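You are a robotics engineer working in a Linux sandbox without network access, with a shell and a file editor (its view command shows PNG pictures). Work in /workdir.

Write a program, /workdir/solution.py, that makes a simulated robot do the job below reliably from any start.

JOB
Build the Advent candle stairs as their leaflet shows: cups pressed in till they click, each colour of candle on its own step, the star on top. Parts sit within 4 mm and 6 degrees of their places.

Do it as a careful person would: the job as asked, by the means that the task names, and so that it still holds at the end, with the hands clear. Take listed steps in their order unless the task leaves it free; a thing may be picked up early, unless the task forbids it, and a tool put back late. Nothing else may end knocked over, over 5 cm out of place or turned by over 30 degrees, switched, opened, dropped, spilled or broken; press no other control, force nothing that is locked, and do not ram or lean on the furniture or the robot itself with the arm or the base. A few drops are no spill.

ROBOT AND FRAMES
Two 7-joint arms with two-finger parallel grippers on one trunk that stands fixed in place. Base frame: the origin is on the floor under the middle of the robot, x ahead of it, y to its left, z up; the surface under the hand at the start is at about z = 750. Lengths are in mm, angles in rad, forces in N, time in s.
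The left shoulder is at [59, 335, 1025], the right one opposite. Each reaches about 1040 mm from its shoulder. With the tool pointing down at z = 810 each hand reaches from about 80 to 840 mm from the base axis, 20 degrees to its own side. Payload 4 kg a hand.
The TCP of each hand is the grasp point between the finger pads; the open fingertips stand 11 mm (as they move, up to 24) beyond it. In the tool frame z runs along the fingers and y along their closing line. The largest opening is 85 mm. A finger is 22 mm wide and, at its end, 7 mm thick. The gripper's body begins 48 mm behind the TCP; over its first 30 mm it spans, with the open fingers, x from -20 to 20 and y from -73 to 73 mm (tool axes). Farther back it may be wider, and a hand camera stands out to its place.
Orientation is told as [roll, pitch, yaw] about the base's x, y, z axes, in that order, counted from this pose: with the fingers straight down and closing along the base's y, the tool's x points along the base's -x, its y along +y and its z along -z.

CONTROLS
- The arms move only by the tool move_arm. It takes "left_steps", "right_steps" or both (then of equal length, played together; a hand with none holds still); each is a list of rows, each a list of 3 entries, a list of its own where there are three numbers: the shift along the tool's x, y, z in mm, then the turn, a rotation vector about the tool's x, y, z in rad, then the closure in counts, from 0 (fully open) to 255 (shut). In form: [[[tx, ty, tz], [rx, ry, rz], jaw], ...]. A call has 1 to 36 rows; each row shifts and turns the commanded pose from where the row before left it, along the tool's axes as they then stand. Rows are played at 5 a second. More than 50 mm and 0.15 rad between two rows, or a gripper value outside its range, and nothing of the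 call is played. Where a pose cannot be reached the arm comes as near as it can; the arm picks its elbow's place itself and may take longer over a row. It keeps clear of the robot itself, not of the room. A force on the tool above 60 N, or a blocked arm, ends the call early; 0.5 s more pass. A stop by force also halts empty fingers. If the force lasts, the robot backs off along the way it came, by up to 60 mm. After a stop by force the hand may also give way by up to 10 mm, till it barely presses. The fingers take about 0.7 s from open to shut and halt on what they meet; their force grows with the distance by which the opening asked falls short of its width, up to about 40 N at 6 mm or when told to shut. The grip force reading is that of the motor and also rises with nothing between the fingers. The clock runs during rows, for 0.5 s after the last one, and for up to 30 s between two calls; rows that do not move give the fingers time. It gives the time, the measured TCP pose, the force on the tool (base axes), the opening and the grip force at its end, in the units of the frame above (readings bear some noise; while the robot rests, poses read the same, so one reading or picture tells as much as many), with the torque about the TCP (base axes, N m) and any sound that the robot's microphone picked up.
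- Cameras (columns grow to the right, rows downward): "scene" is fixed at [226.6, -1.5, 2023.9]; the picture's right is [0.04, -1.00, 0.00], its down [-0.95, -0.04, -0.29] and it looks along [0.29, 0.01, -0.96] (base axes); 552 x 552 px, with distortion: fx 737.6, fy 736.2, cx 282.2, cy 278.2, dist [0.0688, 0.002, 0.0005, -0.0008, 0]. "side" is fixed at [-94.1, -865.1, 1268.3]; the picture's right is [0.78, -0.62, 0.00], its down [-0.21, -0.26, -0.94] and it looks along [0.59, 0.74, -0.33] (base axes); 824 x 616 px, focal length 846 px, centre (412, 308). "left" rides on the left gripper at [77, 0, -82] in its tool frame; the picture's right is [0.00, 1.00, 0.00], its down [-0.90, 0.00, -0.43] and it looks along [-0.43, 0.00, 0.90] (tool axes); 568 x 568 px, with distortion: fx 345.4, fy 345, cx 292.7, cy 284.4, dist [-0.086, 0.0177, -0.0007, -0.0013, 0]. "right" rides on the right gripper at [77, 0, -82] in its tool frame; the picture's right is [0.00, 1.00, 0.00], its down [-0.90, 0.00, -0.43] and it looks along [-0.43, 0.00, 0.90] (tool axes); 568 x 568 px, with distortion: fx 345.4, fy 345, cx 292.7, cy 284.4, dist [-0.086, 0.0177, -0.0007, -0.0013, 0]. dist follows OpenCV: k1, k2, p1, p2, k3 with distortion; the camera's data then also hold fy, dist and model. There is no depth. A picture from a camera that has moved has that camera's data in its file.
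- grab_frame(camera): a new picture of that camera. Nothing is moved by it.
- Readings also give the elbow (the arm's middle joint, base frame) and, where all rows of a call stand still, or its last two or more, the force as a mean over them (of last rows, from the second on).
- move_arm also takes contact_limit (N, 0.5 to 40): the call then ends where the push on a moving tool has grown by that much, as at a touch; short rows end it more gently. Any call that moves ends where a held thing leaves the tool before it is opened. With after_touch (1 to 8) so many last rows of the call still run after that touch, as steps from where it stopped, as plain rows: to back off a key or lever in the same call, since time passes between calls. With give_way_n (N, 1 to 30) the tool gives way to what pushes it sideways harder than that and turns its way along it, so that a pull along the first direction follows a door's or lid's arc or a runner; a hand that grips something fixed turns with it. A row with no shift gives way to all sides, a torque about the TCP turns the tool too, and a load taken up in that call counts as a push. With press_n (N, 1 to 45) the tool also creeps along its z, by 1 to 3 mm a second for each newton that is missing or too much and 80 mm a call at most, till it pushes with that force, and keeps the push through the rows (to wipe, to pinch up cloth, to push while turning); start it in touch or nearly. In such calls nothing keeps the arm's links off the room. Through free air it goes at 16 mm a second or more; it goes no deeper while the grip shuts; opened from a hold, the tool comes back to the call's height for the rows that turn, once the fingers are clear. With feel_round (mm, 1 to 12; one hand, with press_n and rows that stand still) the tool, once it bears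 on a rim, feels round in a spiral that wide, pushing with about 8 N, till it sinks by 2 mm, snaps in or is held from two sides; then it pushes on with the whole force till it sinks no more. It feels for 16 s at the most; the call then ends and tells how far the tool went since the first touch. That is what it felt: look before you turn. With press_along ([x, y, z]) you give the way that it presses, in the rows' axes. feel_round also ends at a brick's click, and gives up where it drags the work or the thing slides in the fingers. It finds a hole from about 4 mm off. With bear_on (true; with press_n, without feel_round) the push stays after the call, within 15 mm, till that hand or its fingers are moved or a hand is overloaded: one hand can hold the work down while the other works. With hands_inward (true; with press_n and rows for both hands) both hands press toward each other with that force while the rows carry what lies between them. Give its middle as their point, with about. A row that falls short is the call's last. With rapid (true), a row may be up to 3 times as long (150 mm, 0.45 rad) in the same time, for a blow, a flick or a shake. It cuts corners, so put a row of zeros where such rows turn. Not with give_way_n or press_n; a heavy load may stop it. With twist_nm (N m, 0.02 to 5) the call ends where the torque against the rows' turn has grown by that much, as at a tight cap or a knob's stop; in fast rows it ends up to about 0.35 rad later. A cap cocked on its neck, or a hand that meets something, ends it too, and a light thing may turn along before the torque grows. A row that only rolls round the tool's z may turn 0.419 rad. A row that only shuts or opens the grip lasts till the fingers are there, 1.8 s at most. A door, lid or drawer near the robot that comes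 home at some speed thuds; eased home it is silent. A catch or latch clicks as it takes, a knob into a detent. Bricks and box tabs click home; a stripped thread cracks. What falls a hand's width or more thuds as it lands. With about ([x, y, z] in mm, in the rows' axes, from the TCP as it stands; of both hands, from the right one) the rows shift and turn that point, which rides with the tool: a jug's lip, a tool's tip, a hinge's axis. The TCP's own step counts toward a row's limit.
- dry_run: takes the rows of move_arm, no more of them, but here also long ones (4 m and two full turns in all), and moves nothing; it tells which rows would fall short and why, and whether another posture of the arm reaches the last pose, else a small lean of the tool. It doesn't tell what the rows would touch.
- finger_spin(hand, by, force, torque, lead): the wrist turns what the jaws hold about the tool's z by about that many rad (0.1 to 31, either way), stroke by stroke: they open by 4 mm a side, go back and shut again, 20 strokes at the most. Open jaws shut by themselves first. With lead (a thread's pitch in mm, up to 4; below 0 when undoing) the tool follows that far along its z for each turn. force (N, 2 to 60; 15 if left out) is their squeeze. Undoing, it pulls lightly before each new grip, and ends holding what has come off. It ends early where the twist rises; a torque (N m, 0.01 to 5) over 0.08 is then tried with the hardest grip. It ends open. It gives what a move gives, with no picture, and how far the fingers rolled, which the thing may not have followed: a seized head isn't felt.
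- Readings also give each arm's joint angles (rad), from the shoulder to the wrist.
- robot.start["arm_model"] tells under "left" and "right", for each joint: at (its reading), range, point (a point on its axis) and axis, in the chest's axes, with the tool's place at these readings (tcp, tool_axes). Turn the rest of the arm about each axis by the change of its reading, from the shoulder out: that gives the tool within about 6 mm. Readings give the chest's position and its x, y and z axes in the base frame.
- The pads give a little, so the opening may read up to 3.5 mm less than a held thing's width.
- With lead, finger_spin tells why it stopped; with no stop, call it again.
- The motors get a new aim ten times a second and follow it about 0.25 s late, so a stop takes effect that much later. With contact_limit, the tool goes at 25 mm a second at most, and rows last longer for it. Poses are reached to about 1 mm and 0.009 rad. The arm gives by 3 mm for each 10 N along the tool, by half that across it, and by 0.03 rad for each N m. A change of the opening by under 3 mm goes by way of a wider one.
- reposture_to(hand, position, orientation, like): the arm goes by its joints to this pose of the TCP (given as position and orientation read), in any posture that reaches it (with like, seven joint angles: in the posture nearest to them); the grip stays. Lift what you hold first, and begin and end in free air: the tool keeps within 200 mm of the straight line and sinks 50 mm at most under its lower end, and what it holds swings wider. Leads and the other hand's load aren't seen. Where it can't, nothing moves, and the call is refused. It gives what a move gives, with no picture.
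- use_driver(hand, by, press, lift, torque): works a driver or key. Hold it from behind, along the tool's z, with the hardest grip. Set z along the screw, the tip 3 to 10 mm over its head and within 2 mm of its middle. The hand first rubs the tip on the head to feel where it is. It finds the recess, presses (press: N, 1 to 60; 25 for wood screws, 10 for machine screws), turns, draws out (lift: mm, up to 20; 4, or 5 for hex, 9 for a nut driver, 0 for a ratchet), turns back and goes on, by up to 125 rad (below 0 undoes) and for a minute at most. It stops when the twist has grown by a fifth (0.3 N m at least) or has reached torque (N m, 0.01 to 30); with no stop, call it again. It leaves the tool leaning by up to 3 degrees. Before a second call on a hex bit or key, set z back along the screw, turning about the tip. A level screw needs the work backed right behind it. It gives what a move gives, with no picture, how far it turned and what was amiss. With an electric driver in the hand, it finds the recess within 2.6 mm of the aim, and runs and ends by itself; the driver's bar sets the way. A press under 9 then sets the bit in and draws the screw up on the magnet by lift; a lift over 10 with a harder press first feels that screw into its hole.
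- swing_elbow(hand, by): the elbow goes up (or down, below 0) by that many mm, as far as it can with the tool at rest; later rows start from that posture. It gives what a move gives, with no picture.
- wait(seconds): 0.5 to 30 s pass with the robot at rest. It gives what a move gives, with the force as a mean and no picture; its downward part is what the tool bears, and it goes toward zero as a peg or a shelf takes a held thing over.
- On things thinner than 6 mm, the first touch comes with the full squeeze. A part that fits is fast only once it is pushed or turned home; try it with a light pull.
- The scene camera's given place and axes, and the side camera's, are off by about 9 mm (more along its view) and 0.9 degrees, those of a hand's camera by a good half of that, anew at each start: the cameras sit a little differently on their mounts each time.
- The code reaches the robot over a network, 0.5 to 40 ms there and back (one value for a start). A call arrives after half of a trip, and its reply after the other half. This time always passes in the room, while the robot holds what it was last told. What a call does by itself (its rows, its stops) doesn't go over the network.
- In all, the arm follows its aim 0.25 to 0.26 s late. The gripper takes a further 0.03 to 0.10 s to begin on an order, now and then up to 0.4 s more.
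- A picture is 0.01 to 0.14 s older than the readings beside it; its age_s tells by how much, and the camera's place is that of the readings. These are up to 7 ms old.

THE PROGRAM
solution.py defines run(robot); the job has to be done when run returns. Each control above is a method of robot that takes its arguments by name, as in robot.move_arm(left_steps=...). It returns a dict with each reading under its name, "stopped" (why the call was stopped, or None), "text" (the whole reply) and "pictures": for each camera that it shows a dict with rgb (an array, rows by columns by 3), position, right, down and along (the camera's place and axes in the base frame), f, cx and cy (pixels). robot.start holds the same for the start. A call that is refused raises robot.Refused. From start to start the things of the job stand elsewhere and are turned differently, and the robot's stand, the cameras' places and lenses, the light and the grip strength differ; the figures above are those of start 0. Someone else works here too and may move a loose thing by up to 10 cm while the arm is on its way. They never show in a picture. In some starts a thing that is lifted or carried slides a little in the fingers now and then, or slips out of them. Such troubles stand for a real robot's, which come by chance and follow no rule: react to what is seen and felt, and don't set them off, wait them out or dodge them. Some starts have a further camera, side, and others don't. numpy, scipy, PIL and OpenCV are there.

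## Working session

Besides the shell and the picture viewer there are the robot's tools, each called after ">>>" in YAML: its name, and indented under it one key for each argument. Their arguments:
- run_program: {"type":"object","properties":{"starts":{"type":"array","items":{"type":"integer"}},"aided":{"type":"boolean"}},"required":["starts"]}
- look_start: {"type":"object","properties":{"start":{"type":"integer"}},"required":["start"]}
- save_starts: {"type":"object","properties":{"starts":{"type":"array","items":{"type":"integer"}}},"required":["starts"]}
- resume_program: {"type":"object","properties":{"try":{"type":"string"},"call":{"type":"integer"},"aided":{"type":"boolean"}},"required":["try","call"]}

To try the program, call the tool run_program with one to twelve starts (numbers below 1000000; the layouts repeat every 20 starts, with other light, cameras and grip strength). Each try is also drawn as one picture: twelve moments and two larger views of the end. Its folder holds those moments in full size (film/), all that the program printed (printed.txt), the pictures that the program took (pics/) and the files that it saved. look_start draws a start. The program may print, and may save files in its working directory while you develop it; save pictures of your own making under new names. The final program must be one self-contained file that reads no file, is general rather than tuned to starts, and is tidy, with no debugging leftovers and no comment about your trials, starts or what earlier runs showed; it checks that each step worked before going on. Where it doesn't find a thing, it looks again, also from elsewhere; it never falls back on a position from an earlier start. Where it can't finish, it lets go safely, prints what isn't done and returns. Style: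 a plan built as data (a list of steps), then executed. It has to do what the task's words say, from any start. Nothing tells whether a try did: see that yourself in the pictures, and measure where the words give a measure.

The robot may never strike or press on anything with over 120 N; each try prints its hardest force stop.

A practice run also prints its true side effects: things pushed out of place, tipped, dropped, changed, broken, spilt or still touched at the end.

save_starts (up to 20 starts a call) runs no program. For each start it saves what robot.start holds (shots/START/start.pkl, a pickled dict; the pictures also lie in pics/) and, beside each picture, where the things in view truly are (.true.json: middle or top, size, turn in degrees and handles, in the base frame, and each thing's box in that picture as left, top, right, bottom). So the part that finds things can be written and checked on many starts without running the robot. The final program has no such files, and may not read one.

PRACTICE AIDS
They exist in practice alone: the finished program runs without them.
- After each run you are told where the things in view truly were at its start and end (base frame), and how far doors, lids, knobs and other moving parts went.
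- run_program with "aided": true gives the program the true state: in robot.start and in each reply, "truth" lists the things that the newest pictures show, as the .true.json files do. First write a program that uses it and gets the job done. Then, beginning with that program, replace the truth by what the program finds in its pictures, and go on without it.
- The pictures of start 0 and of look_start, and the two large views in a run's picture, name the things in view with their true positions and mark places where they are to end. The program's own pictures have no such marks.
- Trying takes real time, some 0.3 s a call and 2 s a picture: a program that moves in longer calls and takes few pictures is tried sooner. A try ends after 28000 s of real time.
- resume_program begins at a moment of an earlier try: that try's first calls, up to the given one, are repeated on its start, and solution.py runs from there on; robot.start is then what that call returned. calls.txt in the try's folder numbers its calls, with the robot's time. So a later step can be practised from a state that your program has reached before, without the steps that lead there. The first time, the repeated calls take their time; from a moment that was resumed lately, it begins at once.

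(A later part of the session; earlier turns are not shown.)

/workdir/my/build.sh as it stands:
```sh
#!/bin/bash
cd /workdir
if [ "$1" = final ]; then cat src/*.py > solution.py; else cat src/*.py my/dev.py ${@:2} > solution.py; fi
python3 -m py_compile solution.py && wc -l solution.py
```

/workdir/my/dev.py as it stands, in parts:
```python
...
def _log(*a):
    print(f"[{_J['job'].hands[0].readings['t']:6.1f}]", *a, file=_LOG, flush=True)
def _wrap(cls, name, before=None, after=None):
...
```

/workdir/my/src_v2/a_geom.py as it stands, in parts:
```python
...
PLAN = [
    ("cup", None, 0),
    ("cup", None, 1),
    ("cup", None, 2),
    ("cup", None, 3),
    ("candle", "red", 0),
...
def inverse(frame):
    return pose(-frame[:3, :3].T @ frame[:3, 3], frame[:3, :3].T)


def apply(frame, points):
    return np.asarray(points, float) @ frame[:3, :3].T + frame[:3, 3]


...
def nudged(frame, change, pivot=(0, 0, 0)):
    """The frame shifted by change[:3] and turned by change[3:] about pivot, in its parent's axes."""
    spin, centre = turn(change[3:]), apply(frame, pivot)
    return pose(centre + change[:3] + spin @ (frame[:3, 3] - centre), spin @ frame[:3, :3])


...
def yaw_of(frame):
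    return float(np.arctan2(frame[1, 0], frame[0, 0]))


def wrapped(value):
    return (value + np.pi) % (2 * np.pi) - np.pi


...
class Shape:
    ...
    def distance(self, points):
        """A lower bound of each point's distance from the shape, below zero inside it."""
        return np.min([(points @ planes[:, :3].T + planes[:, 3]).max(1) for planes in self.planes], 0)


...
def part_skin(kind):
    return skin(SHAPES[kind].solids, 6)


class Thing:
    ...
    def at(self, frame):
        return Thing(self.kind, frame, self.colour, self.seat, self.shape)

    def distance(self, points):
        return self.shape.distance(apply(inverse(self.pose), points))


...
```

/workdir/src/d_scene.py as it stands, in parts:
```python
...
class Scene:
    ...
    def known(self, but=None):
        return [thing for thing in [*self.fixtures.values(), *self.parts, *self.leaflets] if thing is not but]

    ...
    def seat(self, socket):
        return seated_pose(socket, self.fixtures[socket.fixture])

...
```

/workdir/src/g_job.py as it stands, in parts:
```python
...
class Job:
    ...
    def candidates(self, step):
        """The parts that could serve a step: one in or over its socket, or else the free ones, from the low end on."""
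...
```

>>> run_program:
  starts: [132,133,134,135,136,137,138,139,140,141,148,150]

```text
start 132: the program ran to its end; ended at 490 s after 317 calls; force stops 0; side effects: none; picture: runs/018_start132/film.png
truly, at the start (base frame, mm): stepped holder middle [545.0, 8.0, 786.0], turned 96.0 degrees; advent candle middle [492.0, 255.0, 808.0], turned 114.0 degrees; advent candle middle [553.0, -222.0, 808.0], turned 69.0 degrees; advent candle middle [442.0, 232.0, 808.0], turned 114.0 degrees; advent candle middle [542.0, 277.0, 808.0], turned 114.0 degrees; wooden star middle [478.0, -194.0, 808.0], turned -111.0 degrees; candle cup middle [361.0, -187.0, 768.0], turned -152.0 degrees; candle cup middle [336.0, 260.0, 768.0], turned -66.0 degrees; candle cup middle [445.0, -53.0, 766.0], turned 92.0 degrees; candle cup middle [289.0, 5.0, 768.0], turned -87.0 degrees; candle block middle [492.0, 255.0, 765.0], turned -66.0 degrees; star block middle [515.0, -208.0, 765.0], turned -111.0 degrees; cup block middle [384.0, 45.0, 761.0], turned -82.0 degrees; mould seal middle [490.0, -390.0, 770.0], turned 90.0 degrees; red tape gun middle [458.0, 487.0, 779.0], turned 5.0 degrees; seal rest middle [490.0, -390.0, 761.0], turned 90.0 degrees
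truly, at the end (base frame, mm): stepped holder middle [545.0, 8.0, 786.0], turned 96.0 degrees; advent candle middle [555.0, -88.0, 828.0], turned 111.0 degrees; advent candle middle [550.0, -40.0, 840.0], turned 66.0 degrees; advent candle middle [545.0, 7.0, 852.0], turned 111.0 degrees; advent candle middle [540.0, 55.0, 864.0], turned 111.0 degrees; wooden star middle [535.0, 103.0, 850.0], turned -84.0 degrees; candle cup middle [555.0, -88.0, 780.0], turned -162.0 degrees; candle cup middle [540.0, 55.0, 816.0], turned -76.0 degrees; candle cup middle [550.0, -40.0, 792.0], turned 174.0 degrees; candle cup middle [545.0, 8.0, 804.0], turned -81.0 degrees; wick pin middle [530.0, -679.0, 807.0], turned 90.0 degrees; upper mould half middle [370.0, -550.0, 774.0], turned 90.0 degrees; red tape gun middle [458.0, 487.0, 779.0], turned 5.0 degrees; brown carton right wall middle [440.0, 690.0, 754.0], turned to 2.0 degrees (shut 90.0, open 0.0); lower mould half middle [390.0, -430.0, 770.0], turned 90.0 degrees; brown carton back wall middle [440.0, 720.0, 761.0], turned to 178.0 degrees (shut 90.0, open 0.0)
truly, parts that move: brown carton right wall turns from 90 (shut) to 0 (open) degrees: 2 at the start, 2 to 2 on the way, 2 at the end; brown carton back wall turns from 90 (shut) to 0 (open) degrees: 178 at the start, 178 to 178 on the way, 178 at the end; brown carton back top flap turns from 90 (shut) to 0 (open) degrees: 0 at the start, 0 to 0 on the way, 0 at the end; brown carton right bottom flap turns from 90 (shut) to 0 (open) degrees: -0 at the start, -0 to -0 on the way, -0 at the end; brown carton back bottom flap turns from 90 (shut) to 0 (open) degrees: 0 at the start, 0 to 0 on the way, 0 at the end
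The candle stairs are built.

start 133: the program ran to its end; ended at 507 s after 324 calls; force stops 0; side effects: none; picture: runs/018_start133/film.png
truly, at the start (base frame, mm): stepped holder middle [527.0, -17.0, 786.0], turned -107.0 degrees; advent candle middle [506.0, 223.0, 808.0], turned 95.0 degrees; advent candle middle [549.0, -213.0, 808.0], turned 90.0 degrees; advent candle middle [451.0, 219.0, 808.0], turned 95.0 degrees; advent candle middle [561.0, 227.0, 808.0], turned 95.0 degrees; wooden star middle [469.0, -212.0, 808.0], turned -90.0 degrees; candle cup middle [651.0, -78.0, 768.0], turned -69.0 degrees; candle cup middle [491.0, -327.0, 768.0], turned -78.0 degrees; candle cup middle [342.0, -49.0, 766.0], turned 59.0 degrees; candle cup middle [655.0, -268.0, 768.0], turned 48.0 degrees; star block middle [509.0, -213.0, 765.0], turned -90.0 degrees; mould seal middle [540.0, -440.0, 770.0], turned 90.0 degrees; seal rest middle [540.0, -440.0, 761.0], turned 90.0 degrees; lower mould half middle [440.0, -480.0, 770.0], turned 90.0 degrees; candle block middle [506.0, 223.0, 765.0], turned -85.0 degrees; cup block middle [388.0, -48.0, 761.0], turned -101.0 degrees
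truly, at the end (base frame, mm): stepped holder middle [527.0, -18.0, 786.0], turned -107.0 degrees; advent candle middle [556.0, 73.0, 828.0], turned 88.0 degrees; advent candle middle [541.0, 28.0, 840.0], turned 88.0 degrees; advent candle middle [527.0, -18.0, 852.0], turned 94.0 degrees; advent candle middle [513.0, -64.0, 864.0], turned 88.0 degrees; wooden star middle [499.0, -110.0, 850.0], turned -107.0 degrees; candle cup middle [555.0, 74.0, 780.0], turned -75.0 degrees; candle cup middle [513.0, -64.0, 816.0], turned -79.0 degrees; candle cup middle [541.0, 28.0, 792.0], turned -54.0 degrees; candle cup middle [527.0, -18.0, 804.0], turned 45.0 degrees; upper mould half middle [420.0, -600.0, 774.0], turned 90.0 degrees; brown carton back bottom flap middle [406.0, 670.0, 761.0], turned to 0.0 degrees (shut 90.0, open 0.0); brown carton right bottom flap middle [410.0, 640.0, 754.0], turned to -0.0 degrees (shut 90.0, open 0.0); lower mould half middle [440.0, -480.0, 770.0], turned 90.0 degrees; brown carton back wall middle [490.0, 670.0, 761.0], turned to 178.0 degrees (shut 90.0, open 0.0); brown carton right wall middle [490.0, 640.0, 754.0], turned to 2.0 degrees (shut 90.0, open 0.0)
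truly, parts that move: brown carton back bottom flap turns from 90 (shut) to 0 (open) degrees: 0 at the start, 0 to 0 on the way, 0 at the end; brown carton right bottom flap turns from 90 (shut) to 0 (open) degrees: -0 at the start, -0 to -0 on the way, -0 at the end; brown carton back wall turns from 90 (shut) to 0 (open) degrees: 178 at the start, 178 to 178 on the way, 178 at the end; brown carton right wall turns from 90 (shut) to 0 (open) degrees: 2 at the start, 2 to 2 on the way, 2 at the end
The candle stairs are built.

start 134: the program ran to its end; ended at 496 s after 322 calls; force stops 0; side effects: none; picture: runs/018_start134/film.png
truly, at the start (base frame, mm): stepped holder middle [544.0, 39.0, 786.0], turned 113.0 degrees; advent candle middle [464.0, 246.0, 808.0], turned 71.0 degrees; advent candle middle [519.0, -211.0, 808.0], turned 94.0 degrees; advent candle middle [412.0, 264.0, 808.0], turned 71.0 degrees; advent candle middle [516.0, 228.0, 808.0], turned 71.0 degrees; wooden star middle [439.0, -216.0, 808.0], turned -86.0 degrees; candle cup middle [356.0, -129.0, 768.0], turned 120.0 degrees; candle cup middle [419.0, -120.0, 768.0], turned -4.0 degrees; candle cup middle [545.0, -122.0, 768.0], turned 4.0 degrees; candle cup middle [478.0, -136.0, 768.0], turned 92.0 degrees; candle block middle [464.0, 246.0, 765.0], turned -109.0 degrees; star block middle [479.0, -214.0, 765.0], turned -86.0 degrees; cup block middle [410.0, 20.0, 761.0], turned -90.0 degrees; mould seal middle [540.0, -390.0, 770.0], turned 90.0 degrees; seal rest middle [540.0, -390.0, 761.0], turned 90.0 degrees; lower mould half middle [440.0, -430.0, 770.0], turned 90.0 degrees
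truly, at the end (base frame, mm): stepped holder middle [544.0, 39.0, 786.0], turned 113.0 degrees; advent candle middle [581.0, -50.0, 828.0], turned 68.0 degrees; advent candle middle [563.0, -6.0, 840.0], turned 98.0 degrees; advent candle middle [544.0, 38.0, 852.0], turned 68.0 degrees; advent candle middle [526.0, 83.0, 864.0], turned 68.0 degrees; wooden star middle [507.0, 127.0, 850.0], turned -67.0 degrees; candle cup middle [525.0, 83.0, 816.0], turned 127.0 degrees; candle cup middle [544.0, 39.0, 804.0], turned 4.0 degrees; candle cup middle [581.0, -50.0, 780.0], turned -4.0 degrees; candle cup middle [562.0, -6.0, 792.0], turned 115.0 degrees; upper mould half middle [420.0, -550.0, 774.0], turned 90.0 degrees; wick pin middle [580.0, -679.0, 807.0], turned 90.0 degrees; brown carton right bottom flap middle [410.0, 690.0, 754.0], turned to -0.0 degrees (shut 90.0, open 0.0); brown carton back bottom flap middle [406.0, 720.0, 761.0], turned to 0.0 degrees (shut 90.0, open 0.0); red tape gun middle [508.0, 487.0, 779.0], turned 5.0 degrees; lower mould half middle [440.0, -430.0, 770.0], turned 90.0 degrees
truly, parts that move: brown carton right bottom flap turns from 90 (shut) to 0 (open) degrees: -0 at the start, -0 to -0 on the way, -0 at the end; brown carton back bottom flap turns from 90 (shut) to 0 (open) degrees: 0 at the start, 0 to 0 on the way, 0 at the end; brown carton right wall turns from 90 (shut) to 0 (open) degrees: 2 at the start, 2 to 2 on the way, 2 at the end; brown carton back wall turns from 90 (shut) to 0 (open) degrees: 178 at the start, 178 to 178 on the way, 178 at the end
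The candle stairs are built.

start 135: the program ran to its end; ended at 715 s after 435 calls; force stops 0; side effects: none; picture: runs/018_start135/film.png
truly, at the start (base frame, mm): stepped holder middle [493.0, -87.0, 786.0], turned -76.0 degrees; advent candle middle [383.0, 169.0, 808.0], turned 104.0 degrees; advent candle middle [516.0, -326.0, 808.0], turned 111.0 degrees; advent candle middle [329.0, 156.0, 808.0], turned 104.0 degrees; advent candle middle [436.0, 182.0, 808.0], turned 104.0 degrees; wooden star middle [441.0, -355.0, 808.0], turned -69.0 degrees; candle cup middle [384.0, -238.0, 768.0], turned -18.0 degrees; candle cup middle [390.0, 6.0, 768.0], turned 16.0 degrees; candle cup middle [290.0, 77.0, 768.0], turned 58.0 degrees; candle cup middle [321.0, -325.0, 768.0], turned 164.0 degrees; star block middle [479.0, -341.0, 765.0], turned -69.0 degrees; mould seal middle [440.0, -490.0, 770.0], turned 90.0 degrees; seal rest middle [440.0, -490.0, 761.0], turned 90.0 degrees; candle block middle [383.0, 169.0, 765.0], turned -76.0 degrees; lower mould half middle [340.0, -530.0, 770.0], turned 90.0 degrees; ball mould leaflet middle [689.0, -640.0, 883.0], turned -90.0 degrees
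truly, at the end (base frame, mm): stepped holder middle [493.0, -87.0, 786.0], turned -76.0 degrees; advent candle middle [469.0, 6.0, 828.0], turned 115.0 degrees; advent candle middle [482.0, -41.0, 840.0], turned 119.0 degrees; advent candle middle [494.0, -88.0, 852.0], turned 104.0 degrees; advent candle middle [506.0, -134.0, 864.0], turned 104.0 degrees; wooden star middle [517.0, -180.0, 850.0], turned 104.0 degrees; candle cup middle [494.0, -88.0, 804.0], turned -19.0 degrees; candle cup middle [482.0, -41.0, 792.0], turned 13.0 degrees; candle cup middle [470.0, 6.0, 780.0], turned 57.0 degrees; candle cup middle [505.0, -134.0, 816.0], turned 74.0 degrees; upper mould half middle [320.0, -650.0, 774.0], turned 90.0 degrees; lower mould half middle [340.0, -530.0, 770.0], turned 90.0 degrees; brown carton back wall middle [390.0, 620.0, 761.0], turned to 178.0 degrees (shut 90.0, open 0.0); brown carton back bottom flap middle [306.0, 620.0, 761.0], turned to 0.0 degrees (shut 90.0, open 0.0); wick pin middle [480.0, -779.0, 807.0], turned 90.0 degrees; brown carton right wall middle [390.0, 590.0, 754.0], turned to 2.0 degrees (shut 90.0, open 0.0)
truly, parts that move: brown carton back wall turns from 90 (shut) to 0 (open) degrees: 178 at the start, 178 to 178 on the way, 178 at the end; brown carton back bottom flap turns from 90 (shut) to 0 (open) degrees: 0 at the start, 0 to 0 on the way, 0 at the end; brown carton right wall turns from 90 (shut) to 0 (open) degrees: 2 at the start, 2 to 2 on the way, 2 at the end; brown carton right bottom flap turns from 90 (shut) to 0 (open) degrees: -0 at the start, -0 to -0 on the way, -0 at the end; brown carton back top flap turns from 90 (shut) to 0 (open) degrees: 0 at the start, 0 to 0 on the way, 0 at the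 end; brown carton right top flap turns from 90 (shut) to 0 (open) degrees: -0 at the start, -0 to -0 on the way, -0 at the end
cup on step 2: the cup has slipped out of the right hand
The candle stairs are built.

start 136: the program ran to its end; ended at 605 s after 378 calls; force stops 0; side effects: none; picture: runs/018_start136/film.png
truly, at the start (base frame, mm): stepped holder middle [550.0, -38.0, 786.0], turned 102.0 degrees; advent candle middle [491.0, 244.0, 808.0], turned 59.0 degrees; advent candle middle [462.0, -278.0, 808.0], turned 88.0 degrees; advent candle middle [444.0, 272.0, 808.0], turned 59.0 degrees; advent candle middle [539.0, 216.0, 808.0], turned 59.0 degrees; wooden star middle [382.0, -276.0, 808.0], turned -92.0 degrees; candle cup middle [295.0, -63.0, 768.0], turned -69.0 degrees; candle cup middle [438.0, -118.0, 768.0], turned -176.0 degrees; candle cup middle [557.0, -277.0, 768.0], turned -89.0 degrees; candle cup middle [435.0, 87.0, 768.0], turned -97.0 degrees; star block middle [422.0, -277.0, 765.0], turned -92.0 degrees; candle block middle [491.0, 244.0, 765.0], turned -121.0 degrees; mould seal middle [490.0, -440.0, 770.0], turned 90.0 degrees; seal rest middle [490.0, -440.0, 761.0], turned 90.0 degrees; lower mould half middle [390.0, -480.0, 770.0], turned 90.0 degrees; cup block middle [360.0, -30.0, 761.0], turned -90.0 degrees
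truly, at the end (base frame, mm): stepped holder middle [549.0, -38.0, 786.0], turned 102.0 degrees; advent candle middle [569.0, -132.0, 828.0], turned 42.0 degrees; advent candle middle [559.0, -85.0, 840.0], turned 87.0 degrees; advent candle middle [549.0, -38.0, 852.0], turned 57.0 degrees; advent candle middle [539.0, 9.0, 864.0], turned 57.0 degrees; wooden star middle [530.0, 56.0, 850.0], turned -78.0 degrees; candle cup middle [549.0, -38.0, 804.0], turned -115.0 degrees; candle cup middle [559.0, -85.0, 792.0], turned -137.0 degrees; candle cup middle [569.0, -132.0, 780.0], turned -92.0 degrees; candle cup middle [539.0, 9.0, 816.0], turned -104.0 degrees; upper mould half middle [370.0, -600.0, 774.0], turned 90.0 degrees; wick pin middle [530.0, -729.0, 807.0], turned 90.0 degrees; lower mould half middle [390.0, -480.0, 770.0], turned 90.0 degrees; red tape gun middle [458.0, 437.0, 779.0], turned 5.0 degrees; mould seal middle [490.0, -440.0, 770.0], turned 90.0 degrees; brown carton right top flap middle [520.0, 640.0, 754.0], turned to -0.0 degrees (shut 90.0, open 0.0)
truly, parts that move: brown carton right top flap turns from 90 (shut) to 0 (open) degrees: -0 at the start, -0 to -0 on the way, -0 at the end; brown carton back top flap turns from 90 (shut) to 0 (open) degrees: 0 at the start, 0 to 0 on the way, 0 at the end; brown carton back wall turns from 90 (shut) to 0 (open) degrees: 178 at the start, 178 to 178 on the way, 178 at the end; brown carton right wall turns from 90 (shut) to 0 (open) degrees: 2 at the start, 2 to 2 on the way, 2 at the end; brown carton back bottom flap turns from 90 (shut) to 0 (open) degrees: 0 at the start, 0 to 0 on the way, 0 at the end; brown carton right bottom flap turns from 90 (shut) to 0 (open) degrees: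 -0 at the start, -0 to -0 on the way, -0 at the end
cup on step 2: the cup is not where it was seen
The candle stairs are built.

start 137: the program ran to its end; ended at 490 s after 314 calls; force stops 0; side effects: none; picture: runs/018_start137/film.png
truly, at the start (base frame, mm): stepped holder middle [494.0, 31.0, 786.0], turned 108.0 degrees; advent candle middle [471.0, 212.0, 808.0], turned 98.0 degrees; advent candle middle [549.0, -195.0, 808.0], turned 112.0 degrees; advent candle middle [417.0, 205.0, 808.0], turned 98.0 degrees; advent candle middle [525.0, 220.0, 808.0], turned 98.0 degrees; wooden star middle [474.0, -224.0, 808.0], turned -68.0 degrees; candle cup middle [294.0, 233.0, 768.0], turned 164.0 degrees; candle cup middle [383.0, 299.0, 768.0], turned -10.0 degrees; candle cup middle [380.0, 87.0, 768.0], turned 105.0 degrees; candle cup middle [391.0, -171.0, 768.0], turned 91.0 degrees; candle block middle [471.0, 212.0, 765.0], turned -82.0 degrees; star block middle [511.0, -210.0, 765.0], turned -68.0 degrees; cup block middle [310.0, 20.0, 761.0], turned -90.0 degrees; candle stairs leaflet middle [712.0, 14.0, 883.0], turned -89.0 degrees; red tape gun middle [408.0, 487.0, 779.0], turned 5.0 degrees; mould seal middle [440.0, -390.0, 770.0], turned 90.0 degrees
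truly, at the end (base frame, mm): stepped holder middle [494.0, 31.0, 786.0], turned 108.0 degrees; advent candle middle [524.0, -61.0, 828.0], turned 92.0 degrees; advent candle middle [509.0, -15.0, 840.0], turned 113.0 degrees; advent candle middle [495.0, 31.0, 852.0], turned 84.0 degrees; advent candle middle [480.0, 77.0, 864.0], turned 92.0 degrees; wooden star middle [465.0, 123.0, 850.0], turned 108.0 degrees; candle cup middle [494.0, 31.0, 804.0], turned -123.0 degrees; candle cup middle [480.0, 77.0, 816.0], turned -10.0 degrees; candle cup middle [509.0, -14.0, 792.0], turned 33.0 degrees; candle cup middle [523.0, -60.0, 780.0], turned 93.0 degrees; wick pin middle [480.0, -679.0, 807.0], turned 90.0 degrees; upper mould half middle [320.0, -550.0, 774.0], turned 90.0 degrees; red tape gun middle [408.0, 487.0, 779.0], turned 5.0 degrees; pin block middle [480.0, -680.0, 767.0], turned -90.0 degrees; lower mould half middle [340.0, -430.0, 770.0], turned 90.0 degrees; mould seal middle [440.0, -390.0, 770.0], turned 90.0 degrees
truly, parts that move: brown carton right top flap turns from 90 (shut) to 0 (open) degrees: -0 at the start, -0 to -0 on the way, -0 at the end; brown carton right wall turns from 90 (shut) to 0 (open) degrees: 2 at the start, 2 to 2 on the way, 2 at the end; brown carton back wall turns from 90 (shut) to 0 (open) degrees: 178 at the start, 178 to 178 on the way, 178 at the end; brown carton right bottom flap turns from 90 (shut) to 0 (open) degrees: -0 at the start, -0 to -0 on the way, -0 at the end
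The candle stairs are built.

start 138: the program ran to its end; ended at 576 s after 355 calls; force stops 0; side effects: none; picture: runs/018_start138/film.png
truly, at the start (base frame, mm): stepped holder middle [548.0, 5.0, 786.0], turned -78.0 degrees; advent candle middle [364.0, 226.0, 808.0], turned 82.0 degrees; advent candle middle [597.0, -250.0, 808.0], turned 71.0 degrees; advent candle middle [309.0, 234.0, 808.0], turned 82.0 degrees; advent candle middle [418.0, 218.0, 808.0], turned 82.0 degrees; wooden star middle [522.0, -224.0, 808.0], turned -109.0 degrees; candle cup middle [359.0, -84.0, 766.0], turned 163.0 degrees; candle cup middle [609.0, 177.0, 768.0], turned 147.0 degrees; candle cup middle [300.0, 22.0, 768.0], turned -28.0 degrees; candle cup middle [447.0, 8.0, 768.0], turned 90.0 degrees; candle stairs leaflet middle [754.0, 112.0, 883.0], turned -90.0 degrees; candle block middle [364.0, 226.0, 765.0], turned -98.0 degrees; cup block middle [364.0, 48.0, 761.0], turned -91.0 degrees; star block middle [560.0, -237.0, 765.0], turned -109.0 degrees; mould seal middle [490.0, -390.0, 770.0], turned 90.0 degrees; seal rest middle [490.0, -390.0, 761.0], turned 90.0 degrees
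truly, at the end (base frame, mm): stepped holder middle [548.0, 5.0, 786.0], turned -78.0 degrees; advent candle middle [529.0, 99.0, 828.0], turned 87.0 degrees; advent candle middle [538.0, 52.0, 840.0], turned 72.0 degrees; advent candle middle [549.0, 6.0, 852.0], turned 133.0 degrees; advent candle middle [559.0, -42.0, 864.0], turned 88.0 degrees; wooden star middle [569.0, -89.0, 850.0], turned 102.0 degrees; candle cup middle [558.0, -42.0, 816.0], turned -179.0 degrees; candle cup middle [528.0, 99.0, 780.0], turned 144.0 degrees; candle cup middle [538.0, 52.0, 792.0], turned -54.0 degrees; candle cup middle [548.0, 5.0, 804.0], turned 86.0 degrees; wick pin middle [530.0, -679.0, 807.0], turned 90.0 degrees; upper mould half middle [370.0, -550.0, 774.0], turned 90.0 degrees; red tape gun middle [458.0, 487.0, 779.0], turned 5.0 degrees; brown carton right bottom flap middle [360.0, 690.0, 754.0], turned to -0.0 degrees (shut 90.0, open 0.0); brown carton back bottom flap middle [356.0, 720.0, 761.0], turned to 0.0 degrees (shut 90.0, open 0.0); brown carton right wall middle [440.0, 690.0, 754.0], turned to 2.0 degrees (shut 90.0, open 0.0)
truly, parts that move: brown carton right bottom flap turns from 90 (shut) to 0 (open) degrees: -0 at the start, -0 to -0 on the way, -0 at the end; brown carton back bottom flap turns from 90 (shut) to 0 (open) degrees: 0 at the start, 0 to 0 on the way, 0 at the end; brown carton right wall turns from 90 (shut) to 0 (open) degrees: 2 at the start, 2 to 2 on the way, 2 at the end; brown carton back wall turns from 90 (shut) to 0 (open) degrees: 178 at the start, 178 to 178 on the way, 178 at the end
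cup on step 2: the cup has slipped out of the left hand
The candle stairs are built.

start 139: the program ran to its end; ended at 850 s after 467 calls; force stops 0; side effects: none; picture: runs/018_start139/film.png
truly, at the start (base frame, mm): stepped holder middle [564.0, 15.0, 786.0], turned -99.0 degrees; advent candle middle [457.0, 219.0, 808.0], turned 114.0 degrees; advent candle middle [642.0, -206.0, 808.0], turned 83.0 degrees; advent candle middle [406.0, 196.0, 808.0], turned 114.0 degrees; advent candle middle [507.0, 241.0, 808.0], turned 114.0 degrees; wooden star middle [563.0, -196.0, 808.0], turned -97.0 degrees; candle cup middle [478.0, -95.0, 768.0], turned -179.0 degrees; candle cup middle [465.0, -302.0, 768.0], turned 178.0 degrees; candle cup middle [469.0, 121.0, 768.0], turned -5.0 degrees; candle cup middle [485.0, -244.0, 768.0], turned 95.0 degrees; star block middle [602.0, -201.0, 765.0], turned -97.0 degrees; candle block middle [457.0, 219.0, 765.0], turned -66.0 degrees; mould seal middle [540.0, -440.0, 770.0], turned 90.0 degrees; cup block middle [410.0, -30.0, 761.0], turned -90.0 degrees; seal rest middle [540.0, -440.0, 761.0], turned 90.0 degrees; red tape gun middle [509.0, 437.0, 779.0], turned 5.0 degrees
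truly, at the end (base frame, mm): stepped holder middle [564.0, 15.0, 786.0], turned -99.0 degrees; advent candle middle [578.0, 109.0, 828.0], turned 111.0 degrees; advent candle middle [571.0, 62.0, 840.0], turned 82.0 degrees; advent candle middle [564.0, 14.0, 852.0], turned 111.0 degrees; advent candle middle [557.0, -33.0, 864.0], turned 111.0 degrees; wooden star middle [549.0, -80.0, 850.0], turned 82.0 degrees; candle cup middle [557.0, -33.0, 816.0], turned 158.0 degrees; candle cup middle [564.0, 15.0, 804.0], turned -176.0 degrees; candle cup middle [578.0, 110.0, 780.0], turned 0.0 degrees; candle cup middle [571.0, 62.0, 792.0], turned -158.0 degrees; upper mould half middle [420.0, -600.0, 774.0], turned 90.0 degrees; brown carton back bottom flap middle [406.0, 670.0, 761.0], turned to 0.0 degrees (shut 90.0, open 0.0); brown carton right bottom flap middle [410.0, 640.0, 754.0], turned to -0.0 degrees (shut 90.0, open 0.0); lower mould half middle [440.0, -480.0, 770.0], turned 90.0 degrees; wick pin middle [579.0, -729.0, 807.0], turned 90.0 degrees; brown carton back wall middle [490.0, 670.0, 761.0], turned to 178.0 degrees (shut 90.0, open 0.0)
truly, parts that move: brown carton back bottom flap turns from 90 (shut) to 0 (open) degrees: 0 at the start, 0 to 0 on the way, 0 at the end; brown carton right bottom flap turns from 90 (shut) to 0 (open) degrees: -0 at the start, -0 to -0 on the way, -0 at the end; brown carton back wall turns from 90 (shut) to 0 (open) degrees: 178 at the start, 178 to 178 on the way, 178 at the end; brown carton right wall turns from 90 (shut) to 0 (open) degrees: 2 at the start, 2 to 2 on the way, 2 at the end; brown carton right top flap turns from 90 (shut) to 0 (open) degrees: -0 at the start, -0 to -0 on the way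, -0 at the end; brown carton back top flap turns from 90 (shut) to 0 (open) degrees: 0 at the start, 0 to 0 on the way, 0 at the end
cup on step 1: the cup is not where it was seen
cup on step 2: the cup has slipped out of the right hand
cup on step 2: the cup has slipped out of the right hand
The candle stairs are built.

start 140: the program ran to its end; ended at 527 s after 337 calls; force stops 0; side effects: none; picture: runs/018_start140/film.png
truly, at the start (base frame, mm): stepped holder middle [611.0, -47.0, 786.0], turned -87.0 degrees; advent candle middle [581.0, 240.0, 808.0], turned 73.0 degrees; advent candle middle [674.0, -251.0, 808.0], turned 97.0 degrees; advent candle middle [528.0, 256.0, 808.0], turned 73.0 degrees; advent candle middle [633.0, 224.0, 808.0], turned 73.0 degrees; wooden star middle [594.0, -261.0, 808.0], turned -83.0 degrees; candle cup middle [659.0, 132.0, 768.0], turned -110.0 degrees; candle cup middle [431.0, 216.0, 768.0], turned -176.0 degrees; candle cup middle [399.0, -35.0, 768.0], turned -101.0 degrees; candle cup middle [464.0, -234.0, 768.0], turned -142.0 degrees; candle block middle [581.0, 240.0, 765.0], turned -107.0 degrees; star block middle [634.0, -256.0, 765.0], turned -83.0 degrees; cup block middle [460.0, -30.0, 761.0], turned -90.0 degrees; mould seal middle [590.0, -440.0, 770.0], turned 90.0 degrees; seal rest middle [590.0, -440.0, 761.0], turned 90.0 degrees; red tape gun middle [558.0, 437.0, 779.0], turned 5.0 degrees
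truly, at the end (base frame, mm): stepped holder middle [611.0, -47.0, 786.0], turned -87.0 degrees; advent candle middle [606.0, 49.0, 828.0], turned 78.0 degrees; advent candle middle [609.0, 1.0, 840.0], turned 108.0 degrees; advent candle middle [611.0, -48.0, 852.0], turned 78.0 degrees; advent candle middle [613.0, -95.0, 864.0], turned 63.0 degrees; wooden star middle [616.0, -143.0, 850.0], turned 93.0 degrees; candle cup middle [608.0, 1.0, 792.0], turned -121.0 degrees; candle cup middle [606.0, 49.0, 780.0], turned -173.0 degrees; candle cup middle [611.0, -47.0, 804.0], turned -23.0 degrees; candle cup middle [613.0, -95.0, 816.0], turned -139.0 degrees; upper mould half middle [470.0, -600.0, 774.0], turned 90.0 degrees; brown carton back bottom flap middle [456.0, 670.0, 761.0], turned to 0.0 degrees (shut 90.0, open 0.0); brown carton right bottom flap middle [460.0, 640.0, 754.0], turned to -0.0 degrees (shut 90.0, open 0.0); lower mould half middle [490.0, -480.0, 770.0], turned 90.0 degrees; brown carton back wall middle [540.0, 670.0, 761.0], turned to 178.0 degrees (shut 90.0, open 0.0); brown carton right wall middle [540.0, 640.0, 754.0], turned to 2.0 degrees (shut 90.0, open 0.0)
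truly, parts that move: brown carton back bottom flap turns from 90 (shut) to 0 (open) degrees: 0 at the start, 0 to 0 on the way, 0 at the end; brown carton right bottom flap turns from 90 (shut) to 0 (open) degrees: -0 at the start, -0 to -0 on the way, -0 at the end; brown carton back wall turns from 90 (shut) to 0 (open) degrees: 178 at the start, 178 to 178 on the way, 178 at the end; brown carton right wall turns from 90 (shut) to 0 (open) degrees: 2 at the start, 2 to 2 on the way, 2 at the end
The candle stairs are built.

start 141: the program ran to its end; ended at 493 s after 321 calls; force stops 0; side effects: none; picture: runs/018_start141/film.png
truly, at the start (base frame, mm): stepped holder middle [618.0, 80.0, 786.0], turned 96.0 degrees; advent candle middle [493.0, 331.0, 808.0], turned 77.0 degrees; advent candle middle [618.0, -110.0, 808.0], turned 109.0 degrees; advent candle middle [439.0, 344.0, 808.0], turned 77.0 degrees; advent candle middle [546.0, 318.0, 808.0], turned 77.0 degrees; wooden star middle [542.0, -136.0, 808.0], turned -71.0 degrees; candle cup middle [372.0, -185.0, 768.0], turned -121.0 degrees; candle cup middle [344.0, 22.0, 768.0], turned -32.0 degrees; candle cup middle [512.0, 126.0, 768.0], turned -79.0 degrees; candle cup middle [538.0, -241.0, 768.0], turned 117.0 degrees; star block middle [580.0, -123.0, 765.0], turned -71.0 degrees; candle block middle [493.0, 331.0, 765.0], turned -103.0 degrees; mould seal middle [540.0, -340.0, 770.0], turned 90.0 degrees; seal rest middle [540.0, -340.0, 761.0], turned 90.0 degrees; red tape gun middle [509.0, 537.0, 779.0], turned 5.0 degrees; lower mould half middle [440.0, -380.0, 770.0], turned 90.0 degrees
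truly, at the end (base frame, mm): stepped holder middle [619.0, 80.0, 786.0], turned 96.0 degrees; advent candle middle [630.0, -16.0, 828.0], turned 81.0 degrees; advent candle middle [624.0, 33.0, 840.0], turned 126.0 degrees; advent candle middle [619.0, 80.0, 852.0], turned 81.0 degrees; advent candle middle [614.0, 127.0, 864.0], turned 66.0 degrees; wooden star middle [608.0, 175.0, 850.0], turned -83.0 degrees; candle cup middle [624.0, 32.0, 792.0], turned -175.0 degrees; candle cup middle [619.0, 80.0, 804.0], turned -85.0 degrees; candle cup middle [613.0, 127.0, 816.0], turned -103.0 degrees; candle cup middle [630.0, -16.0, 780.0], turned 138.0 degrees; wick pin middle [579.0, -629.0, 807.0], turned 90.0 degrees; upper mould half middle [420.0, -500.0, 774.0], turned 90.0 degrees; red tape gun middle [509.0, 537.0, 779.0], turned 5.0 degrees; brown carton right bottom flap middle [410.0, 740.0, 754.0], turned to -0.0 degrees (shut 90.0, open 0.0); brown carton back bottom flap middle [406.0, 770.0, 761.0], turned to 0.0 degrees (shut 90.0, open 0.0); brown carton right wall middle [490.0, 740.0, 754.0], turned to 2.0 degrees (shut 90.0, open 0.0)
truly, parts that move: brown carton right wall turns from 90 (shut) to 0 (open) degrees: 2 at the start, 2 to 2 on the way, 2 at the end; brown carton back wall turns from 90 (shut) to 0 (open) degrees: 178 at the start, 178 to 178 on the way, 178 at the end; brown carton back top flap turns from 90 (shut) to 0 (open) degrees: 0 at the start, 0 to 0 on the way, 0 at the end; brown carton right bottom flap turns from 90 (shut) to 0 (open) degrees: -0 at the start, -0 to -0 on the way, -0 at the end; brown carton back bottom flap turns from 90 (shut) to 0 (open) degrees: 0 at the start, 0 to 0 on the way, 0 at the end
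The candle stairs are built.

start 148: the program ran to its end; ended at 496 s after 326 calls; force stops 0; side effects: none; picture: runs/018_start148/film.png
truly, at the start (base frame, mm): stepped holder middle [603.0, 45.0, 786.0], turned -71.0 degrees; advent candle middle [614.0, 310.0, 808.0], turned 69.0 degrees; advent candle middle [593.0, -162.0, 808.0], turned 99.0 degrees; advent candle middle [563.0, 330.0, 808.0], turned 69.0 degrees; advent candle middle [665.0, 290.0, 808.0], turned 69.0 degrees; wooden star middle [514.0, -175.0, 808.0], turned -81.0 degrees; candle cup middle [438.0, 315.0, 768.0], turned 109.0 degrees; candle cup middle [490.0, 82.0, 768.0], turned 44.0 degrees; candle cup middle [447.0, 216.0, 768.0], turned -172.0 degrees; candle cup middle [386.0, 247.0, 768.0], turned 177.0 degrees; star block middle [553.0, -169.0, 765.0], turned -81.0 degrees; candle block middle [614.0, 310.0, 765.0], turned -111.0 degrees; cup block middle [410.0, 70.0, 761.0], turned -90.0 degrees; red tape gun middle [509.0, 537.0, 779.0], turned 5.0 degrees; mould seal middle [540.0, -340.0, 770.0], turned 90.0 degrees; seal rest middle [540.0, -340.0, 761.0], turned 90.0 degrees
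truly, at the end (base frame, mm): stepped holder middle [602.0, 45.0, 786.0], turned -71.0 degrees; advent candle middle [571.0, 136.0, 828.0], turned 64.0 degrees; advent candle middle [586.0, 90.0, 840.0], turned 109.0 degrees; advent candle middle [602.0, 45.0, 852.0], turned 64.0 degrees; advent candle middle [618.0, -1.0, 864.0], turned 64.0 degrees; wooden star middle [634.0, -46.0, 850.0], turned -71.0 degrees; candle cup middle [571.0, 136.0, 780.0], turned 116.0 degrees; candle cup middle [618.0, 0.0, 816.0], turned 49.0 degrees; candle cup middle [602.0, 45.0, 804.0], turned -164.0 degrees; candle cup middle [587.0, 90.0, 792.0], turned -178.0 degrees; wick pin middle [579.0, -629.0, 807.0], turned 90.0 degrees; upper mould half middle [420.0, -500.0, 774.0], turned 90.0 degrees; red tape gun middle [509.0, 537.0, 779.0], turned 5.0 degrees; pin block middle [580.0, -630.0, 767.0], turned -90.0 degrees; lower mould half middle [440.0, -380.0, 770.0], turned 90.0 degrees
truly, parts that move: brown carton right wall turns from 90 (shut) to 0 (open) degrees: 2 at the start, 2 to 2 on the way, 2 at the end
The candle stairs are built.

start 150: the program ran to its end; ended at 720 s after 393 calls; force stops 0; side effects: none; picture: runs/018_start150/film.png
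truly, at the start (base frame, mm): stepped holder middle [539.0, 126.0, 786.0], turned 96.0 degrees; advent candle middle [579.0, 319.0, 808.0], turned 79.0 degrees; advent candle middle [501.0, -85.0, 808.0], turned 96.0 degrees; advent candle middle [525.0, 329.0, 808.0], turned 79.0 degrees; advent candle middle [633.0, 309.0, 808.0], turned 79.0 degrees; wooden star middle [421.0, -94.0, 808.0], turned -84.0 degrees; candle cup middle [398.0, 301.0, 768.0], turned 43.0 degrees; candle cup middle [672.0, 19.0, 768.0], turned 100.0 degrees; candle cup middle [576.0, 461.0, 768.0], turned -160.0 degrees; candle cup middle [343.0, 174.0, 768.0], turned 78.0 degrees; star block middle [461.0, -90.0, 765.0], turned -84.0 degrees; red tape gun middle [509.0, 587.0, 779.0], turned 5.0 degrees; cup block middle [410.0, 120.0, 761.0], turned -90.0 degrees; brown carton right wall middle [490.0, 790.0, 754.0], turned to 2.0 degrees (shut 90.0, open 0.0); brown carton right bottom flap middle [410.0, 790.0, 754.0], turned to -0.0 degrees (shut 90.0, open 0.0); brown carton right top flap middle [570.0, 790.0, 754.0], turned to -0.0 degrees (shut 90.0, open 0.0)
truly, at the end (base frame, mm): stepped holder middle [539.0, 126.0, 786.0], turned 96.0 degrees; advent candle middle [550.0, 31.0, 828.0], turned 82.0 degrees; advent candle middle [544.0, 78.0, 840.0], turned 96.0 degrees; advent candle middle [540.0, 126.0, 852.0], turned 81.0 degrees; advent candle middle [534.0, 173.0, 864.0], turned 81.0 degrees; wooden star middle [529.0, 222.0, 850.0], turned -84.0 degrees; candle cup middle [545.0, 78.0, 792.0], turned 49.0 degrees; candle cup middle [534.0, 174.0, 816.0], turned 71.0 degrees; candle cup middle [539.0, 126.0, 804.0], turned -172.0 degrees; candle cup middle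 [550.0, 31.0, 780.0], turned 144.0 degrees; wick pin middle [579.0, -579.0, 807.0], turned 90.0 degrees; red tape gun middle [509.0, 587.0, 779.0], turned 5.0 degrees; upper mould half middle [420.0, -450.0, 774.0], turned 90.0 degrees; pin block middle [580.0, -580.0, 767.0], turned -90.0 degrees; brown carton right bottom flap middle [410.0, 790.0, 754.0], turned to -0.0 degrees (shut 90.0, open 0.0); brown carton back bottom flap middle [406.0, 820.0, 761.0], turned to 0.0 degrees (shut 90.0, open 0.0)
truly, parts that move: brown carton right wall turns from 90 (shut) to 0 (open) degrees: 2 at the start, 2 to 2 on the way, 2 at the end; brown carton right bottom flap turns from 90 (shut) to 0 (open) degrees: -0 at the start, -0 to -0 on the way, -0 at the end; brown carton right top flap turns from 90 (shut) to 0 (open) degrees: -0 at the start, -0 to -0 on the way, -0 at the end; brown carton back bottom flap turns from 90 (shut) to 0 (open) degrees: 0 at the start, 0 to 0 on the way, 0 at the end; brown carton back top flap turns from 90 (shut) to 0 (open) degrees: 0 at the start, 0 to 0 on the way, 0 at the end
cup on step 1: the cup is not where it was seen
The candle stairs are built.
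```

```bash
cd /workdir; cat > my/moved.py <<'E'

# ======== development: falsify the remembered place of a fixture, as if it had been moved; or make a step fail
_M = {}
def _choose2(j, r):
    _M["rng"] = rng = np.random.default_rng(int(abs(r.start["left_position"][0] * 977 + r.start["right_position"][1] * 13)) + 5)
    _M["todo"] = {PLAN[rng.integers(0, 4)]: "holder", PLAN[rng.integers(4, 6)]: "source", PLAN[rng.integers(6, 8)]: "holder", PLAN[8]: rng.choice(["holder", "source"])}
_wrap(Job, "__init__", _choose2)
def _falsify(j, step):
    what = _M["todo"].pop(step, None)
    if not what: return
    rng, sc = _M["rng"], j.scene
    part = j.candidates(step)[0]
    kind = "holder" if what == "holder" or not part.seat else part.seat.fixture
    f = sc.fixtures[kind]
    for _ in range(200):
        a = rng.uniform(0, 2 * np.pi) if rng.random() < 0.6 else yaw_of(f.pose) + np.pi * rng.integers(2)
        d = rng.uniform(20, 100) if rng.random() < 0.6 else {"holder": 48, "candle block": 55}.get(kind, 40)
        g = f.at(nudged(f.pose, np.r_[d * np.cos(a), d * np.sin(a), 0, 0, 0, rng.normal() * 0.1]))
        pts = apply(g.pose, part_skin(kind))
        if all(o.distance(pts).min() > 5 for o in sc.known(f) if not (o.seat and o.seat.fixture == kind)): break
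    for p in sc.parts:
        if p.seat and p.seat.fixture == kind: p.pose = g.pose @ inverse(f.pose) @ p.pose
    sc.fixtures[kind] = g
    _log(f"DROP (falsified) {kind} by {(inverse(f.pose) @ g.pose)[:3, 3]} turn {wrapped(yaw_of(g.pose) - yaw_of(f.pose)):.2f}")
_wrap(Job, "advance", _falsify)
E
my/build.sh dev my/moved.py; cat my/lg.sh
```

```text
2021 solution.py
#!/bin/bash
for r in "$@"; do echo "== $r"; grep -h "DROP\|PRINT\|PLAN\|PLACING\|MEASURE\|left the tool\|^.........     " /workdir/runs/$r/log.txt | sed -E "s/(cup|red|green|blue|yellow|star) \('[a-z ]+', [0-9]\) t[0-3] 0\.[5-9][0-9];? ?//g; s/ cpu [0-9.]+//; s/\('holder', '[a-z]+', ([0-9])\)/H\1/; s/([0-9])\.[0-9]*([] ])/\1\2/g; s/  +/ /g; s/\[ /[/g; s/ yaw .*//; s/PRINT [a-z ]*[0-9]: /! /; s/move_arm.*left the tool.*/SLIP/" | grep -v "finished =\|~~~\|^^^" | grep -v "tilt [0-2] -> H\|\] $\|has slipped\|^\[[0-9][0-9]\] cup" | cut -c1-150; done
```

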